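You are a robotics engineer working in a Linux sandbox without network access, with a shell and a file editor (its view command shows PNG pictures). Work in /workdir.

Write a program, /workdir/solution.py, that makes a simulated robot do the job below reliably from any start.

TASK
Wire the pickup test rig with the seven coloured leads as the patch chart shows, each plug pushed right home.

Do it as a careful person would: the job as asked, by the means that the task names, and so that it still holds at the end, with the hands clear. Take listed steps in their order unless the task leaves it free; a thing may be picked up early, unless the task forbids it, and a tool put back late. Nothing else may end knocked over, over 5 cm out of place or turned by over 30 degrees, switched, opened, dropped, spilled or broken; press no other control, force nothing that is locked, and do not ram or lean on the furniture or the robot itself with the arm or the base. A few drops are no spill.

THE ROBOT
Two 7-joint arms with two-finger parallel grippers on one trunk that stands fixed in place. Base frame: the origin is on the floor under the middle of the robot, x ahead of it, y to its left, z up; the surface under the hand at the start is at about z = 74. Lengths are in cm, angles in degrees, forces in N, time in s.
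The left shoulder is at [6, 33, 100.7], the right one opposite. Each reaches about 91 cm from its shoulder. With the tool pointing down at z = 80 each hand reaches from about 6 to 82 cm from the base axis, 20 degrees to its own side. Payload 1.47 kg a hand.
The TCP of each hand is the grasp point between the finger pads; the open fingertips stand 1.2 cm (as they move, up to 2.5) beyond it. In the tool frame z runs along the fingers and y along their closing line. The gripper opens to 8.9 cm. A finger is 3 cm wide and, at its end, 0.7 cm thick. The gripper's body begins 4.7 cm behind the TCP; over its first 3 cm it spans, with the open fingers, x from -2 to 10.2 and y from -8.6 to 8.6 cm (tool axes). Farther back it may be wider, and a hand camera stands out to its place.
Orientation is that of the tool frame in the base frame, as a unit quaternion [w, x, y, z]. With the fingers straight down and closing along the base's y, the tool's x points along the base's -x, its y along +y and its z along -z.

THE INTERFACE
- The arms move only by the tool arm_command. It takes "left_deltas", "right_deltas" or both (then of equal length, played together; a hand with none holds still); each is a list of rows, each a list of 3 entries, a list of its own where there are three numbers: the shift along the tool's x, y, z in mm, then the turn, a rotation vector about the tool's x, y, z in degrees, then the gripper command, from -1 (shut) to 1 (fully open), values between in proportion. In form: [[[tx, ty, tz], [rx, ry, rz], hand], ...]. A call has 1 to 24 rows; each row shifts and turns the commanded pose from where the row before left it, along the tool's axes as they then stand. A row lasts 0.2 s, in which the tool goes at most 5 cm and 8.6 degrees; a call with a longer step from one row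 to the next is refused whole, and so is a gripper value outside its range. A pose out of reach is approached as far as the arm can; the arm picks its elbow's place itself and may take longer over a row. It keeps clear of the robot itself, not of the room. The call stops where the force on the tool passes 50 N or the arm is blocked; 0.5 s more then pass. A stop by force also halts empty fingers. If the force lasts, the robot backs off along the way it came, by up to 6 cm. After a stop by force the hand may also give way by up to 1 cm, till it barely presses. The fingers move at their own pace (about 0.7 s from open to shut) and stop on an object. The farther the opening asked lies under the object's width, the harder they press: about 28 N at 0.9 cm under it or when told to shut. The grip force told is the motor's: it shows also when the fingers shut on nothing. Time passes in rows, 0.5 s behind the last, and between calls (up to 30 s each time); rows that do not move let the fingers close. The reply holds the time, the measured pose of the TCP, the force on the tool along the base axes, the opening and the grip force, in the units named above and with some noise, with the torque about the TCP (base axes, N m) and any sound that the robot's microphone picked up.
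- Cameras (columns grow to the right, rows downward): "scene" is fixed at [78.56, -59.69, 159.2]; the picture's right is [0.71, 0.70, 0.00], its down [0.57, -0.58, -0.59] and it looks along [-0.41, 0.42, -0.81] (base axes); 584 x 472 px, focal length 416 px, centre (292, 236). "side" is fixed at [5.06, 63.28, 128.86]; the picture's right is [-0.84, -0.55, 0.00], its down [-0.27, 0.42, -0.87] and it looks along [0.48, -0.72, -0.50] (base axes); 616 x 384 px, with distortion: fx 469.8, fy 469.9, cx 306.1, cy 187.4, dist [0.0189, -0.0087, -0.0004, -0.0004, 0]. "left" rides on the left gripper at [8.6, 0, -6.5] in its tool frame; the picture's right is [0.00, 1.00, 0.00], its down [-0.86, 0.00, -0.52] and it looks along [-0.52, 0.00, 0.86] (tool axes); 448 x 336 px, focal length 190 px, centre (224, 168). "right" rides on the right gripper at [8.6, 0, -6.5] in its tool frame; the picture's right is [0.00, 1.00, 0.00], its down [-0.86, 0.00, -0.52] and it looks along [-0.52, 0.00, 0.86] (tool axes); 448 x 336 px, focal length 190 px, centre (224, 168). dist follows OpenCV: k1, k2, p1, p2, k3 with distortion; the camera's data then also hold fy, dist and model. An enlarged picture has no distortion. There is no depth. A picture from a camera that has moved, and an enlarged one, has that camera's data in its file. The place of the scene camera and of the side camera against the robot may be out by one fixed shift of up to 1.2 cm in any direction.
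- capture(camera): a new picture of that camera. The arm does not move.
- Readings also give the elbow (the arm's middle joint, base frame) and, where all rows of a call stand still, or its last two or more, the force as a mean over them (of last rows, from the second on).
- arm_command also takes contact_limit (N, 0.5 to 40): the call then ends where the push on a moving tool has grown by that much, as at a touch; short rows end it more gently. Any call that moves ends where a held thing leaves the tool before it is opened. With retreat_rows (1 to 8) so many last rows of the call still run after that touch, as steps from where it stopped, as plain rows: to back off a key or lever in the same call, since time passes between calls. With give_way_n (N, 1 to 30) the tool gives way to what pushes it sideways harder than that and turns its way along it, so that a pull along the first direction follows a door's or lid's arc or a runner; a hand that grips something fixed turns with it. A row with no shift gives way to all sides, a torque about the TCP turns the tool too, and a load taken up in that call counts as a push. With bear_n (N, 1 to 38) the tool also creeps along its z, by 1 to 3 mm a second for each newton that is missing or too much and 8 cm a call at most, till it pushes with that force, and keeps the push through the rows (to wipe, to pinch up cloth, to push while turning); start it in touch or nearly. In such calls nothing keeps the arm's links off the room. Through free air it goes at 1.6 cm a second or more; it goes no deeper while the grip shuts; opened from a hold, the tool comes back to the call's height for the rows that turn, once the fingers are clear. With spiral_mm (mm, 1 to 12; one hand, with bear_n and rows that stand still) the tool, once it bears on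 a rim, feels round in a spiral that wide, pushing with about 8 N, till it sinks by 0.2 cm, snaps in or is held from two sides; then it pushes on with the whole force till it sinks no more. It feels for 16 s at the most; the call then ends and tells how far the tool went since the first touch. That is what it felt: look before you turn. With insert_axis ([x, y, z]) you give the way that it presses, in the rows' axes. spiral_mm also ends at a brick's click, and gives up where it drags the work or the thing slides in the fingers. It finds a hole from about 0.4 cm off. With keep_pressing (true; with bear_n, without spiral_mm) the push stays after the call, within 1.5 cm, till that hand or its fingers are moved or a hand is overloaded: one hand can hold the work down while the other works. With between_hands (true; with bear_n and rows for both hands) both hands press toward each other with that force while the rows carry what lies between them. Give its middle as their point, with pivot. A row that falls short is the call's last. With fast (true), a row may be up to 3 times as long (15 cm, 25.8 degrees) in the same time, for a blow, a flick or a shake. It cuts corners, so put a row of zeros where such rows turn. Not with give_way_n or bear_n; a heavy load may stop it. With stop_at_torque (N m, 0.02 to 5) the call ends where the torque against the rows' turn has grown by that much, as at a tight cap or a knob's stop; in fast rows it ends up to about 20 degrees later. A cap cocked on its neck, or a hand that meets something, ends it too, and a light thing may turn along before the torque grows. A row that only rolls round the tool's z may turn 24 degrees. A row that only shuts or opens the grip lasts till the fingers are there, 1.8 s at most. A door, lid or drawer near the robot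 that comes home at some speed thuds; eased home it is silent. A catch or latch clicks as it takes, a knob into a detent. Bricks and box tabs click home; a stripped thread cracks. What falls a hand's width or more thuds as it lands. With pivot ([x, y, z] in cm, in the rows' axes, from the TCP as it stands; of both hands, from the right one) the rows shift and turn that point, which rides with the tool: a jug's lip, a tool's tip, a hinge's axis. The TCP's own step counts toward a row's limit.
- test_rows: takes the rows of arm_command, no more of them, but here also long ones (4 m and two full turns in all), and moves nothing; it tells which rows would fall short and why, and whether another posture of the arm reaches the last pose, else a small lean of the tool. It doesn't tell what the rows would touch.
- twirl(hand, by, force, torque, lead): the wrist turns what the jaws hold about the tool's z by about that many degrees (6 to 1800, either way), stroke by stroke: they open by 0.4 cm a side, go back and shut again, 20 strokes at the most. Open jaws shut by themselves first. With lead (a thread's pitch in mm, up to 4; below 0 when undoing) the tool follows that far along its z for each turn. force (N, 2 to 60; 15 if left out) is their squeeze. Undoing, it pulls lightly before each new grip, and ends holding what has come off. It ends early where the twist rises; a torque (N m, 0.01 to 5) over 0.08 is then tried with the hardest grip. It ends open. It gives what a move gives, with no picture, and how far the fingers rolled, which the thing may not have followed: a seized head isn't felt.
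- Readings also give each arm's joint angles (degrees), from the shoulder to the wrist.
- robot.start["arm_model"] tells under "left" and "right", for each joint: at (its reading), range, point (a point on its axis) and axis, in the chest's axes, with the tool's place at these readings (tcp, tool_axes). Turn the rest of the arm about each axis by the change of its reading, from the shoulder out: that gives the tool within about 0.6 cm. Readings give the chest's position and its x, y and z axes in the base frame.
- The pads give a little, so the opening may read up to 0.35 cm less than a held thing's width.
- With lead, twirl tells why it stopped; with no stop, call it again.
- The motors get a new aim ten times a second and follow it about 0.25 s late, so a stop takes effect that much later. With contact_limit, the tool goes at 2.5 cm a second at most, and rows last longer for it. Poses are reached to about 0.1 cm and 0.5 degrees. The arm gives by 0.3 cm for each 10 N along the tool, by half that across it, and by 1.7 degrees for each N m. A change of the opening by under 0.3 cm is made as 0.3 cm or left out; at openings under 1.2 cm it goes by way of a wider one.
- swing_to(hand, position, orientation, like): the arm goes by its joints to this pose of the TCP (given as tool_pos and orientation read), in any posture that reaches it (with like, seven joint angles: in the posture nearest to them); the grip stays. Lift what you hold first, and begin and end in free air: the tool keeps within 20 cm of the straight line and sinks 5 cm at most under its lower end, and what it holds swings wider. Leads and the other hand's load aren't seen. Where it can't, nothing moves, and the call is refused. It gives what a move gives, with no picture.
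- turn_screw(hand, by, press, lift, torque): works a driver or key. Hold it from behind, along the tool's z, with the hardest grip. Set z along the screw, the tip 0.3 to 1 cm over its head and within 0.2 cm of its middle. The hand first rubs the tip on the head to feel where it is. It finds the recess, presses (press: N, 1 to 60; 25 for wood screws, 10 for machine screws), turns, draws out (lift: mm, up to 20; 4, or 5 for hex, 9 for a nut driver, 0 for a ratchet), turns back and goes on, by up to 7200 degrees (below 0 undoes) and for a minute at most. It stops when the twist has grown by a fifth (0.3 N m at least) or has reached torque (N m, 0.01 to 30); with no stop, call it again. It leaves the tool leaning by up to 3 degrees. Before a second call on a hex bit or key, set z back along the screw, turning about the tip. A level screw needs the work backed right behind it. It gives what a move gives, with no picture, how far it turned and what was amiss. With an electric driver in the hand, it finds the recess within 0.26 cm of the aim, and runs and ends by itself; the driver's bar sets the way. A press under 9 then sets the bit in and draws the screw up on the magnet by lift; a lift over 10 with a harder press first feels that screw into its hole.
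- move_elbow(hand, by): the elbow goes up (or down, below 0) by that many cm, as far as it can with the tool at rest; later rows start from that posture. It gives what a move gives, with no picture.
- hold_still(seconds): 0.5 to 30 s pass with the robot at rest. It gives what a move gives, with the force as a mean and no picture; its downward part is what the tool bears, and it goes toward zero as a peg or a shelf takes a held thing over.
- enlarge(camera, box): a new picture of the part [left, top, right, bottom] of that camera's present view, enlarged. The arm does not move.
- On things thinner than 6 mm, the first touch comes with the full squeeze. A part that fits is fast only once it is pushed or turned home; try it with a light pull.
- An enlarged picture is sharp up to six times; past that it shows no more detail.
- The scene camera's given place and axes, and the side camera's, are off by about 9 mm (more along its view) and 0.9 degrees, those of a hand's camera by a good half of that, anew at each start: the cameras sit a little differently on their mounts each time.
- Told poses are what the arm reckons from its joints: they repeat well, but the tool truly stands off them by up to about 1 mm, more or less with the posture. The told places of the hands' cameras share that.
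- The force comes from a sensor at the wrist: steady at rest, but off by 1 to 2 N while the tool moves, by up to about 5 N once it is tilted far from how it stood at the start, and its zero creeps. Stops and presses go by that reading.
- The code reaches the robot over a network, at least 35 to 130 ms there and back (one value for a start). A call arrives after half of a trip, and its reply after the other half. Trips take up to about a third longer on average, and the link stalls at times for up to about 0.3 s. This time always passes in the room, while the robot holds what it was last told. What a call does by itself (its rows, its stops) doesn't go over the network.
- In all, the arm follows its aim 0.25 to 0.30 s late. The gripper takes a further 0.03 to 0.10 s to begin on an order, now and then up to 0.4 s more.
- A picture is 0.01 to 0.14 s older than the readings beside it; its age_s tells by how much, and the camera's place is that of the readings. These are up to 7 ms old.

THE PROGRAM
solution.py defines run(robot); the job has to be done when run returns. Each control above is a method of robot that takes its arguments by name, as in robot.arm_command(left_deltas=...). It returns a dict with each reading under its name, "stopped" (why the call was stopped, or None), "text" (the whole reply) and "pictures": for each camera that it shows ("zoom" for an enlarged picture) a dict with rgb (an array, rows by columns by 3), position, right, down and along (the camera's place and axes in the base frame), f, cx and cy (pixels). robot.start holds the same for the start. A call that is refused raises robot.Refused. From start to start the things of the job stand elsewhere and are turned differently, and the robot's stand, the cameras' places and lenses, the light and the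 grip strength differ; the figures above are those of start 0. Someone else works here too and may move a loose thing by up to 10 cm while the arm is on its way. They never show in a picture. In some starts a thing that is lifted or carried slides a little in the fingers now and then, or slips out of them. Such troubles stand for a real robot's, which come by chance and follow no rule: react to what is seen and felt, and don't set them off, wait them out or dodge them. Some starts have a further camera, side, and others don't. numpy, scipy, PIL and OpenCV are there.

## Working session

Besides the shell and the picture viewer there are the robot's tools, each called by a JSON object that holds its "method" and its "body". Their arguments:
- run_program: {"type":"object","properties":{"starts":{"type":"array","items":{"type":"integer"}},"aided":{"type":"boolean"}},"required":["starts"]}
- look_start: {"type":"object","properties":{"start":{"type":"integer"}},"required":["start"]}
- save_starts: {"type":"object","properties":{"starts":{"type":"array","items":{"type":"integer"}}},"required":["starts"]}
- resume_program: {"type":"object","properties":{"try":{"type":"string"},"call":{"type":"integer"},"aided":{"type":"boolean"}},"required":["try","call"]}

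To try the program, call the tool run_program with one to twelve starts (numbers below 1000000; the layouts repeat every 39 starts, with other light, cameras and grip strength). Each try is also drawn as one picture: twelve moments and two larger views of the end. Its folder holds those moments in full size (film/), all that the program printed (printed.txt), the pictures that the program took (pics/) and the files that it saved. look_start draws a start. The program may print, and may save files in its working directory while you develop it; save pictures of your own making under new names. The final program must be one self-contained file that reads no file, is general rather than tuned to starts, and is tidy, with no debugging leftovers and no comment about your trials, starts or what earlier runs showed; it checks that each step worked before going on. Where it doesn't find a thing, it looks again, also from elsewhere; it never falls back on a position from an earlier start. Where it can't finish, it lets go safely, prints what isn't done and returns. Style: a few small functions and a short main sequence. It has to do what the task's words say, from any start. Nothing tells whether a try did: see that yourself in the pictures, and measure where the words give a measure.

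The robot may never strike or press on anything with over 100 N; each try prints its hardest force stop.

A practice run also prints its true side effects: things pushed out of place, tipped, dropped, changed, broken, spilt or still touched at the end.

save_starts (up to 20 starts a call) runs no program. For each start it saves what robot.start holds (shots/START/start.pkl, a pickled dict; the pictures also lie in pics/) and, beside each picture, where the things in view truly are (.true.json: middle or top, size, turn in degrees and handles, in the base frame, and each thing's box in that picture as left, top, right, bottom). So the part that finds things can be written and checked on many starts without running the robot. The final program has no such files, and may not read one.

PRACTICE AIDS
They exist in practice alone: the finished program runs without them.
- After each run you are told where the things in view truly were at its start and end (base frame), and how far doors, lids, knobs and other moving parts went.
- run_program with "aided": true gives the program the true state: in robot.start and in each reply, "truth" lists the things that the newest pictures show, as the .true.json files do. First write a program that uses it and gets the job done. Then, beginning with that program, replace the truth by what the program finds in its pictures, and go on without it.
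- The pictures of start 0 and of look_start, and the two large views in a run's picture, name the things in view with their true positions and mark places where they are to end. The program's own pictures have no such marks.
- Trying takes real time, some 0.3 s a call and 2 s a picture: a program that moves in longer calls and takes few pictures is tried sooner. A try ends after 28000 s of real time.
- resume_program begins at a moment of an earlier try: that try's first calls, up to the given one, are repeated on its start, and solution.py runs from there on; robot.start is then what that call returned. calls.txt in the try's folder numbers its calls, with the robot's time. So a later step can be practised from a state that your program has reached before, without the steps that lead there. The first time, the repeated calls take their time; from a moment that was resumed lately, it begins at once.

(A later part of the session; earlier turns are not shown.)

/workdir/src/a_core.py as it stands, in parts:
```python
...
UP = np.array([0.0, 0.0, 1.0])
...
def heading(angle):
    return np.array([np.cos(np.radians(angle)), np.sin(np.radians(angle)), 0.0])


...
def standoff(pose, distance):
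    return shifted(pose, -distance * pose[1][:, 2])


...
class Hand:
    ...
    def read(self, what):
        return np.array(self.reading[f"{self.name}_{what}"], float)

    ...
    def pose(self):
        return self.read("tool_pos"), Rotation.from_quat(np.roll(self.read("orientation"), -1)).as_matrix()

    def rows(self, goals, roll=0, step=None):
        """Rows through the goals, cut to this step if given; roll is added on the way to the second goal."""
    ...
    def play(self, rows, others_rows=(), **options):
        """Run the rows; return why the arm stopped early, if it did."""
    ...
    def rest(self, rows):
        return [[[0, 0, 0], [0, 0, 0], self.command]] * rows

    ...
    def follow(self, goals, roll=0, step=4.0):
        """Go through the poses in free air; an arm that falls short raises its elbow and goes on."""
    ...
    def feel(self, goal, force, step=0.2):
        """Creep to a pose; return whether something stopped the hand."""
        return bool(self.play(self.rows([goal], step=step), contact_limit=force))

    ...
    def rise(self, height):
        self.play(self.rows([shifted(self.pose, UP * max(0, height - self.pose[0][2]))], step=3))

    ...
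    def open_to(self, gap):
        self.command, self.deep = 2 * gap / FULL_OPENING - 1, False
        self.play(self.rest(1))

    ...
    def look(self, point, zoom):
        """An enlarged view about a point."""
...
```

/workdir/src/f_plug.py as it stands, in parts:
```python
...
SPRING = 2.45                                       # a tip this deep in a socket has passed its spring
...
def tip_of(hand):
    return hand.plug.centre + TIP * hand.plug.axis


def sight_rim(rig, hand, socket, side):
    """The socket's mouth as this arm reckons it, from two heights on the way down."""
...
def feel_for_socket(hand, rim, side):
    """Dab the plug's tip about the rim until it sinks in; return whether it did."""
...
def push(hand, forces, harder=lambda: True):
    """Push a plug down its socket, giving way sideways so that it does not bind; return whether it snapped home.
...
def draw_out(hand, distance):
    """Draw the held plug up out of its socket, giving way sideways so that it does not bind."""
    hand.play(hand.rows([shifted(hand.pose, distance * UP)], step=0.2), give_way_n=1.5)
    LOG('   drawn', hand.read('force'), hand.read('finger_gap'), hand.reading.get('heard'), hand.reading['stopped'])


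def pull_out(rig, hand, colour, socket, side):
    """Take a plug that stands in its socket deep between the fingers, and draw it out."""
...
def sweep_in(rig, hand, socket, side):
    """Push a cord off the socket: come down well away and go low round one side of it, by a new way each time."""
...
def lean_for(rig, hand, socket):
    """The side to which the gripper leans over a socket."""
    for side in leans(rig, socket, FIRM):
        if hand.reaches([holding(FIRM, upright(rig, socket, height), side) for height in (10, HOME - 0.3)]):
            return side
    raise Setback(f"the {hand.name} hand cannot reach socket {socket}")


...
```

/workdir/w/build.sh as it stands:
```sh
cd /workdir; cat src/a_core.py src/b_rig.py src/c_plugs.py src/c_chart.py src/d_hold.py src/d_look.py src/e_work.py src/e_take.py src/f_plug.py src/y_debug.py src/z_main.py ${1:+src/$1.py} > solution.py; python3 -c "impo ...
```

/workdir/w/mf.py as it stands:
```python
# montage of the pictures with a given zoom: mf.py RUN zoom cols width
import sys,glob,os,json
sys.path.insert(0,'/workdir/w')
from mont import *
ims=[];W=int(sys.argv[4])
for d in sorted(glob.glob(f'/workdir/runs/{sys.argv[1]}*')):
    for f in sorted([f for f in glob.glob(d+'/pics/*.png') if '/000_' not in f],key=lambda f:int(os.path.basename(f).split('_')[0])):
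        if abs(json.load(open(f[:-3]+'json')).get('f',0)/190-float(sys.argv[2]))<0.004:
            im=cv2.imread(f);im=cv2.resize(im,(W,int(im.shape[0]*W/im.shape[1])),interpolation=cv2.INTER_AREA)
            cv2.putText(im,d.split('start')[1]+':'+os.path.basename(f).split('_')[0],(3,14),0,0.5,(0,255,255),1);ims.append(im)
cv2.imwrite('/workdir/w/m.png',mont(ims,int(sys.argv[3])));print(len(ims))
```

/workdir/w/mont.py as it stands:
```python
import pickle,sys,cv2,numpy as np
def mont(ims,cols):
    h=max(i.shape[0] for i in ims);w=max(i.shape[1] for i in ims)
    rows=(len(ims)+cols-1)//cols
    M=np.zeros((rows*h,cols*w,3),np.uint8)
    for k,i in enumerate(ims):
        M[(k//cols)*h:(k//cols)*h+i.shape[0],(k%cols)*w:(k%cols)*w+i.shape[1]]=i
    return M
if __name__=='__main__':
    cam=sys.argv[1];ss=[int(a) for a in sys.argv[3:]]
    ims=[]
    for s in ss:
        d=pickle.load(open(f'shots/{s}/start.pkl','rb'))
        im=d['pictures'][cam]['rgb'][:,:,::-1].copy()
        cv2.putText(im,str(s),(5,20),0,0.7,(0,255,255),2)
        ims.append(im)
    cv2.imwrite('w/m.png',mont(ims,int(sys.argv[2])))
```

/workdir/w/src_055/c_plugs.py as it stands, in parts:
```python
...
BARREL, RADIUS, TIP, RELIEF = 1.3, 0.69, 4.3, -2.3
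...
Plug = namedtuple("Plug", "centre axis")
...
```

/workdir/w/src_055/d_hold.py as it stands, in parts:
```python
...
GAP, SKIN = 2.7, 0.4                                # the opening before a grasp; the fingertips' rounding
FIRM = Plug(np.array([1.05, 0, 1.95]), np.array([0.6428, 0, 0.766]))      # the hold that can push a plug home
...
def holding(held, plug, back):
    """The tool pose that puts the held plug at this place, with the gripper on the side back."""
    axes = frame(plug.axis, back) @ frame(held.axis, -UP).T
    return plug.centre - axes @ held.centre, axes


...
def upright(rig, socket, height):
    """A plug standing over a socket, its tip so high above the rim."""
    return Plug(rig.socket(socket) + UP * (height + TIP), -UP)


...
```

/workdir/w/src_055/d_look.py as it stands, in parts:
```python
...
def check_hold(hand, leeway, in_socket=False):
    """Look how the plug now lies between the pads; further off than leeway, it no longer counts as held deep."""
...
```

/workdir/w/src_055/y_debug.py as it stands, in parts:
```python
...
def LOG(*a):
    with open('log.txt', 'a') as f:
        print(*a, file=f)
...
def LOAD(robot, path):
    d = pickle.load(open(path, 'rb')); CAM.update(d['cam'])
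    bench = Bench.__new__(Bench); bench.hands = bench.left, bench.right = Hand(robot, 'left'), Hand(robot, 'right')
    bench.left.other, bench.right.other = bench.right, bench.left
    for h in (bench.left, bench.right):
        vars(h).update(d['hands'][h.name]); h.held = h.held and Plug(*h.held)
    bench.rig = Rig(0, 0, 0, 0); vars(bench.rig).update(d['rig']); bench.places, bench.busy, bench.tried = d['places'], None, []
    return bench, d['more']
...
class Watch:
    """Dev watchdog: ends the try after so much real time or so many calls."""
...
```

View /workdir/w/m.png

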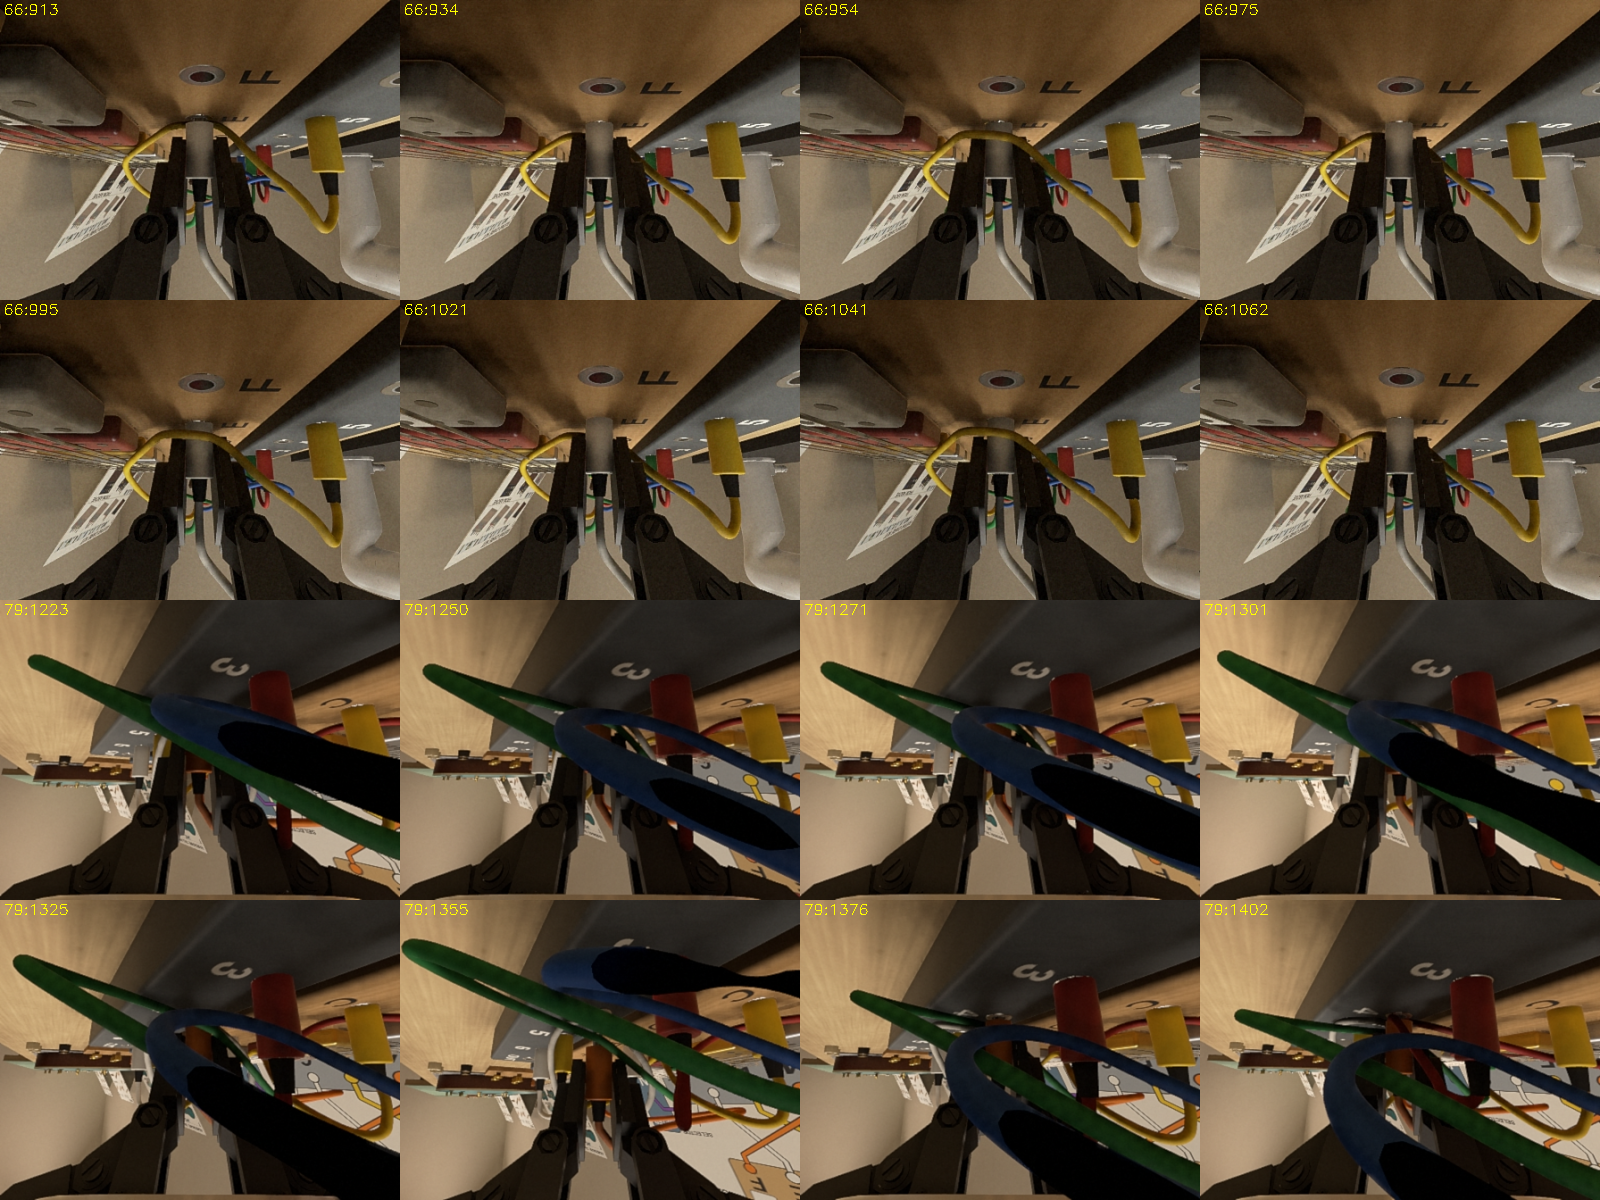

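View /workdir/runs/059_start79/film.png

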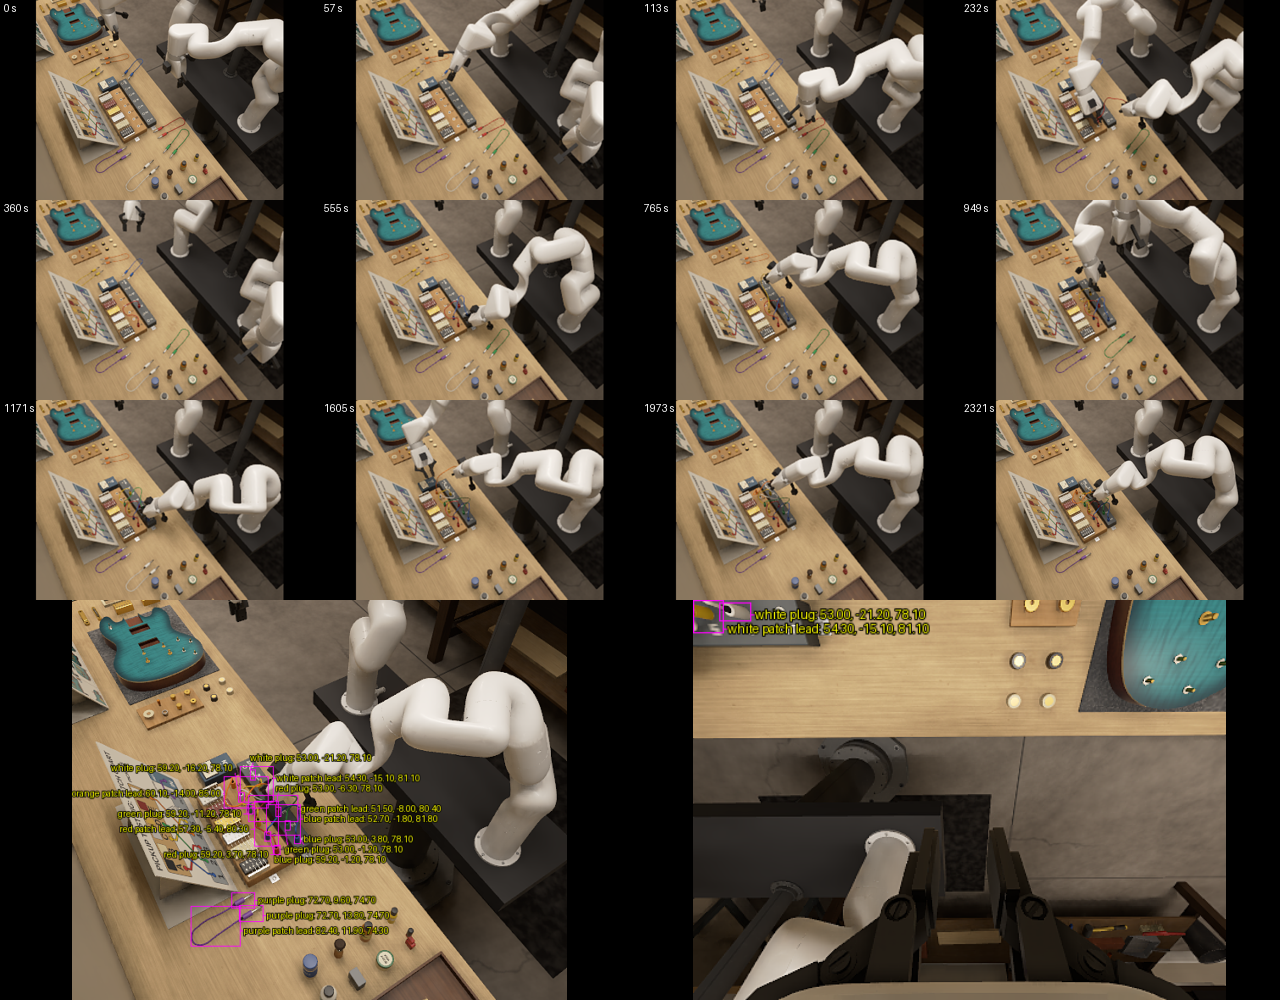

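```bash
cd /workdir; cat > src/z_r5.py <<'E'


exec(open('/workdir/w/exp.py').read())

def run(robot):
    robot = Watch(robot, 900, 900)
    socket = '4'
    bench, _ = LOAD(robot, '/workdir/runs/055_start79/state_1446.3.pkl')
    rig, hand = bench.rig, bench.left
    hand.command, hand.held, hand.deep = -1, FIRM, True
    rig.seated['F'] = 'orange'
    for tag, lean, way in TRIALS:
        side = rig.axes @ heading(lean)
        at = lambda x, y, h: holding(hand.held, Plug(rig.socket(socket) + rig.axes @ [x, y, h + TIP], -UP), side)
        try:
            hand.follow([at(0, 0, 12)], step=2)
            hand.look(rig.socket(socket) + 2 * UP, 1.31)
            check_hold(hand, 0.8)
            rim = sight_rim(rig, hand, socket, side)
            if way:
                hand.follow([at(0, 0, 12), at(*way[0][:2], 12)], step=2)
                if hand.play(hand.rows([at(*p) for p in way], step=0.5), contact_limit=6):
                    LOG('   stopped', hand.read('force'))
                    hand.rise(at(0, 0, 10)[0][2])
            hand.look(rim + 2 * UP, 1.31)
            ok = feel_for_socket(hand, rim, side) and push(hand, (15, 19, 23), lambda: 0.8 < rim[2] - tip_of(hand)[2] < SPRING)
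            LOG('TRIAL', tag, ok, round(rim[2] - tip_of(hand)[2], 2))
            hand.look(rim + 2 * UP, 1.31)
            draw_out(hand, rim[2] + 1.5 - tip_of(hand)[2])
        except Setback as s:
            LOG('TRIAL', tag, s)
            hand.rise(hand.pose[0][2] + 5)
E
cat > w/exp.py <<'E'
h = 0.5
TRIALS = [('lean150', 150, []), ('lean180', 180, []), ('lean100', 100, []),
          ('drag+y', 120, [(-2.8, -6, h), (-2.8, 6, h), (-2.8, 6, 10), (0, 0, 10)]),
          ('drag-y', 120, [(-2.8, 3, h), (-2.8, -7, h), (-2.8, -7, 10), (0, 0, 10)]),
          ('scoop', 150, [(-9, 3, -2.8), (-5.8, -1, -2.8), (-5.8, -1, h), (0, 0, h)])]
E
sh w/build.sh z_r5
```

```text
(no output)
```

{"method": "resume_program", "body": {"try": "055_start79", "call": 1131}}

```text
start 79: the program ran to its end; ended at 2203 s after 154 calls; force stops 0; side effects: tr orange lead b is still touched; tr orange lead is still touched; picture: runs/060_start79/film.png
truly, at the start (base frame, cm): green patch lead middle [42.8, 20.2, 74.3]; green plug middle [51.3, 25.4, 74.7], turned -71.0 degrees; green plug middle [52.7, 21.5, 74.7], turned -71.0 degrees; red patch lead middle [40.7, 11.9, 74.3]; red plug middle [50.4, 14.1, 74.7], turned -90.0 degrees; red plug middle [50.5, 9.9, 74.7], turned -90.0 degrees; white patch lead middle [74.0, 27.2, 74.3]; white plug middle [64.1, 27.5, 74.7], turned 100.0 degrees; white plug middle [64.8, 23.4, 74.7], turned 100.0 degrees; purple patch lead middle [82.4, 11.9, 74.3]; purple plug middle [72.7, 13.8, 74.7], turned 91.0 degrees; purple plug middle [72.7, 9.6, 74.7], turned 91.0 degrees; blue patch lead middle [37.3, -37.7, 74.3]; blue plug middle [44.9, -31.2, 74.7], turned -62.0 degrees; blue plug middle [46.9, -34.9,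 74.7], turned -62.0 degrees; orange patch lead middle [43.3, -48.8, 74.3]
truly, at the end (base frame, cm): green patch lead middle [51.5, -7.9, 80.4]; green plug middle [53.0, -1.2, 78.1], turned 22.0 degrees; green plug middle [59.2, -11.2, 78.1], turned -165.0 degrees; red patch lead middle [58.2, -3.9, 81.2]; red plug middle [53.0, -6.2, 78.1], turned 20.0 degrees; red plug middle [59.2, 3.8, 78.1], turned -166.0 degrees; white patch lead middle [54.1, -15.3, 81.1]; white plug middle [53.0, -21.2, 78.1], turned 42.0 degrees; white plug middle [59.2, -16.2, 78.1], turned 169.0 degrees; purple patch lead middle [82.4, 11.9, 74.3]; purple plug middle [72.7, 13.8, 74.7], turned 91.0 degrees; purple plug middle [72.7, 9.6, 74.7], turned 91.0 degrees; blue patch lead middle [52.8, -1.9, 81.8]; blue plug middle [53.0, 3.8, 78.1], turned 17.0 degrees; blue plug middle [59.2, -1.2, 78.1], turned -170.0 degrees; orange patch lead middle [60.1, -13.6, 84.4]
```

```bash
cd /workdir; grep -v "marks\|ring\|last\|push\|drawn" runs/060_start79/log.txt | cut -c1-130; python3 w/mf.py 060 1.31 6 300
```

```text
   hold left [0.04 0.29 0.04 0.45]
   probes 2 [[-0.22,-0.08,-0.27],[-0.02,-0.03,-1.13]]
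TRIAL lean150 False 2.9
   off [ 0.02  0.25 -3.99] None [113.8  88.  -98.2 106.5  88.7  59.9 175.1] [ -1.     4.08 102.5 ]
   off [-0.09  0.16 -3.91] None [113.8  88.  -98.3 106.3  88.5  60.  175.2] [ -1.11   4.1  102.51]
   off [-0.1   0.15 -3.96] None [114.   86.8 -97.4 106.4  87.6  58.8 175.3] [ -1.08   4.2  103.02]
TRIAL lean180 the left hand did not get there: out of reach
   hold left [0.   0.2  0.05 0.43]
   probes none [[-0.15,-0.03,0.48],[-0.37,-0.01,0.47],[-0.26,-0.2,0.46],[0.12,0.03,0.47],[-0.65,-0.13,0.47],[-0.0,-0.21,0.49],[-0.
TRIAL lean100 False -0.45
   hold left [-0.08  0.05  0.07  0.35]
   probes 4 [[-0.19,0.0,0.01],[-0.38,-0.08,0.02],[-0.37,0.16,0.01],[0.09,0.01,-0.99]]
TRIAL drag+y False 2.66
   hold left [-0.04  0.21  0.04  0.41]
   probes 1 [[-0.09,0.02,-1.01]]
TRIAL drag-y False 2.5
   hold left [-0.04  0.05 -0.02 -0.05]
   probes 8 [[-0.18,0.13,0.18],[-0.15,0.16,0.19],[0.14,-0.12,-0.09],[0.11,0.01,-0.09],[0.39,-0.03,-0.11],[0.24,0.12,-0.11],[0.26,-
TRIAL scoop False 1.26
15
```

View /workdir/w/m.png

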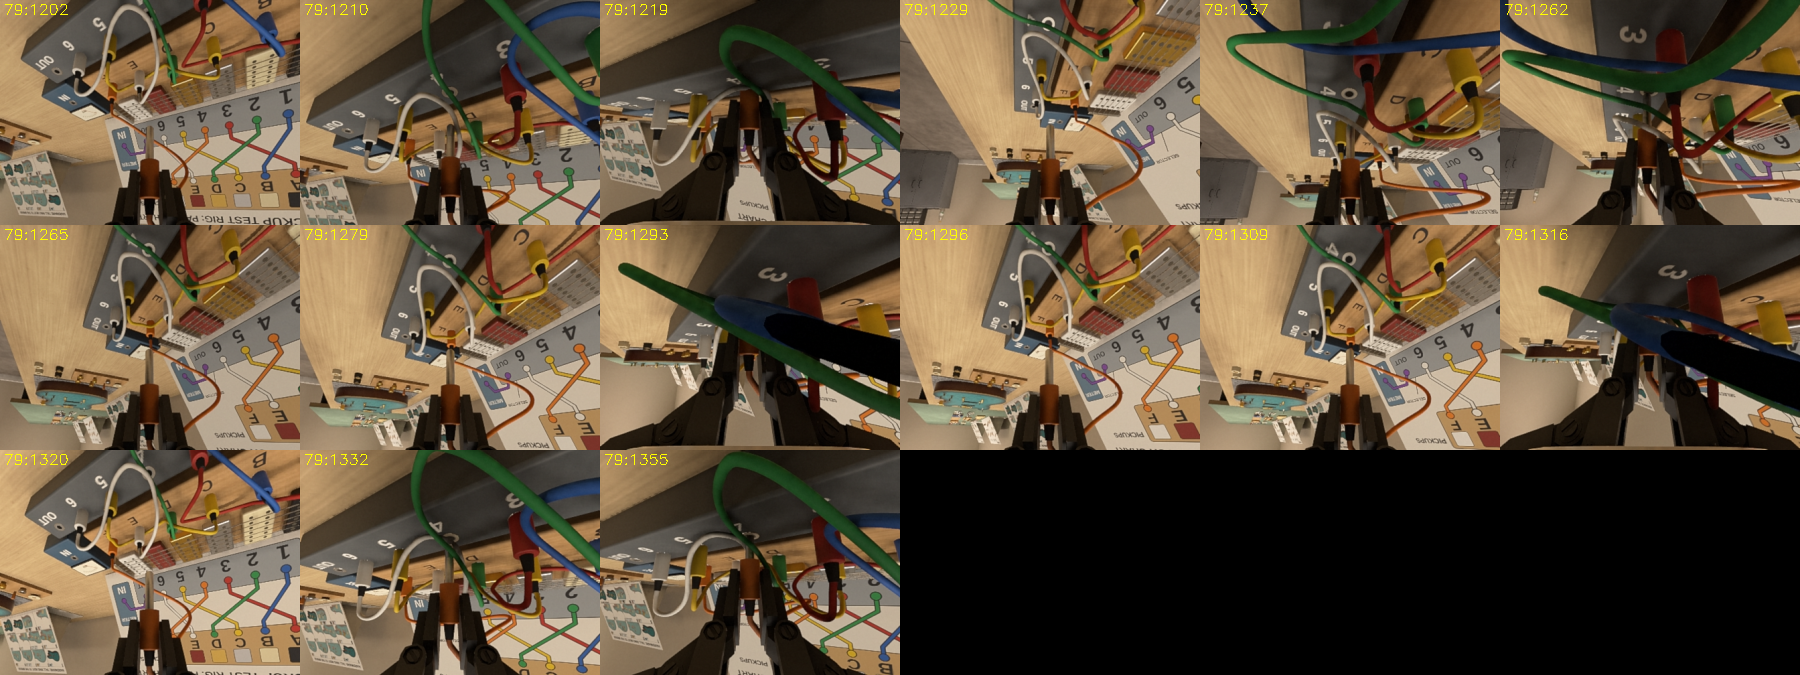

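```bash
cd /workdir; cat > src/z_r5.py <<'E'


exec(open('/workdir/w/exp.py').read())

def run(robot):
    robot = Watch(robot, 900, 900)
    socket = '4'
    bench, _ = LOAD(robot, '/workdir/runs/055_start79/state_1446.3.pkl')
    rig, hand = bench.rig, bench.left
    hand.command, hand.held, hand.deep = -1, FIRM, True
    rig.seated['F'] = 'orange'
    side = lean_for(rig, hand, socket)
    for first, sweep in TRIALS:
        try:
            hand.follow([holding(hand.held, upright(rig, socket, 9), side)], step=2)
            check_hold(hand, 0.8)
            rim = sight_rim(rig, hand, socket, side)
            if sweep:
                sweep_in(rig, hand, socket, side)
            if not feel_for_socket(hand, rim, side):
                continue
            hand.play(hand.rest(10), bear_n=first, insert_axis=(-UP @ hand.pose[1]).tolist(), give_way_n=1.5)
            hand.play(hand.rest(5), bear_n=2, insert_axis=(-UP @ hand.pose[1]).tolist(), give_way_n=1.5)
            LOG('   depth', rim[2] - tip_of(hand)[2])
            hand.look(rim + 2 * UP, 1.31)
            pose = hand.pose
            hand.open_to(GAP + 0.5)
            hand.feel(standoff(pose, 5), 5, step=0.4)
            hand.look(rim + 2 * UP, 1.31)
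            top = pose[0] + pose[1] @ hand.held.centre + BARREL * UP
            pinch = top + 0.7 * UP - pose[1] @ [1.0, 0, 2.1], pose[1]
            hand.open_to(GAP - 0.5)
            hand.follow([pinch], step=1)
            hand.open_to(0)
            LOG('   pinch', hand.read('finger_gap'))
            ok = push(hand, (16, 20))
            LOG('TRIAL', first, sweep, ok)
            hand.look(rim + 2 * UP, 1.31)
            pull_out(rig, hand, 'orange', socket, side)
        except Setback as s:
            LOG('TRIAL', s)
            return
E
echo "TRIALS = [(14, 0), (8, 0), (14, 1), (8, 1)]" > w/exp.py; sh w/build.sh z_r5
```

```text
(no output)
```

{"method": "resume_program", "body": {"try": "055_start79", "call": 1131}}

```text
start 79: the program ran to its end; ended at 2040 s after 68 calls; force stops 0; side effects: tr orange lead b is still touched; tr green lead is still touched; picture: runs/061_start79/film.png
truly, at the start (base frame, cm): green patch lead middle [42.8, 20.2, 74.3]; green plug middle [51.3, 25.4, 74.7], turned -71.0 degrees; green plug middle [52.7, 21.5, 74.7], turned -71.0 degrees; red patch lead middle [40.7, 11.9, 74.3]; red plug middle [50.4, 14.1, 74.7], turned -90.0 degrees; red plug middle [50.5, 9.9, 74.7], turned -90.0 degrees; white patch lead middle [74.0, 27.2, 74.3]; white plug middle [64.1, 27.5, 74.7], turned 100.0 degrees; white plug middle [64.8, 23.4, 74.7], turned 100.0 degrees; purple patch lead middle [82.4, 11.9, 74.3]; purple plug middle [72.7, 13.8, 74.7], turned 91.0 degrees; purple plug middle [72.7, 9.6, 74.7], turned 91.0 degrees; blue patch lead middle [37.3, -37.7, 74.3]; blue plug middle [44.9, -31.2, 74.7], turned -62.0 degrees; blue plug middle [46.9, -34.9, 74.7], turned -62.0 degrees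; orange patch lead middle [43.3, -48.8, 74.3]
truly, at the end (base frame, cm): green patch lead middle [52.2, -7.9, 84.8]; green plug middle [53.0, -1.2, 78.1], turned 22.0 degrees; green plug middle [59.1, -11.2, 78.2], turned -159.0 degrees; red patch lead middle [58.2, -4.0, 80.6]; red plug middle [53.0, -6.2, 78.1], turned 20.0 degrees; red plug middle [59.2, 3.8, 78.1], turned -166.0 degrees; white patch lead middle [54.1, -15.0, 81.8]; white plug middle [53.0, -21.2, 78.1], turned 42.0 degrees; white plug middle [59.2, -16.2, 78.1], turned 169.0 degrees; purple patch lead middle [82.4, 11.9, 74.3]; purple plug middle [72.7, 13.8, 74.7], turned 91.0 degrees; purple plug middle [72.7, 9.6, 74.7], turned 91.0 degrees; blue patch lead middle [52.8, -1.8, 81.8]; blue plug middle [53.0, 3.8, 78.1], turned 17.0 degrees; blue plug middle [59.2, -1.2, 78.1], turned -170.0 degrees; orange patch lead middle [60.5, -14.2, 87.1]
```

```bash
cd /workdir; grep -v "marks\|ring" runs/061_start79/log.txt | cut -c1-130; python3 w/mf.py 061 1.31 6 300
```

```text
   hold left [0.04 0.29 0.04 0.45]
   probes 5 [[-0.22,-0.07,-0.19],[-0.1,0.07,-0.23],[-0.23,0.08,-0.18],[0.03,-0.06,-0.36],[0.07,0.02,-1.07]]
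   depth 2.032328346606377
   pinch 0.67
   push 16 -0.14 [ 0.1  0.1 15.1] 0.67 
   push 20 -0.8 [ 0.1  0.3 19. ] 0.67 
   last 17 0.0 [ 0.8 -0.4 16.4] 0.67 
TRIAL 14 0 False
   drawn [-0.4  0.   0.2] 1.37 None None
   hold left [ 0.4  -0.24  0.   -0.24]
   probes 1 [[-0.19,-0.03,-1.12]]
   depth 1.7974510968682438
   pinch 0.73
   push 16 -0.27 [-1.   0.5 15.3] 0.73 
   push 20 -0.83 [-1.4  0.7 19.3] 0.73 
   last 17 0.0 [-0.2 -0.3 16.3] 0.73 
TRIAL 8 0 False
   drawn [ 0.  -0.2 -0.4] 1.32 None None
   off [ 0.66  0.86 -3.5 ] stopped in row 4 (left hand): the held thing left the tool; the commanded pose is now the measured one 
TRIAL the left hand did not get there: stopped in row 4 (left hand): the held thing left the tool; the commanded pose is now the m
6
```

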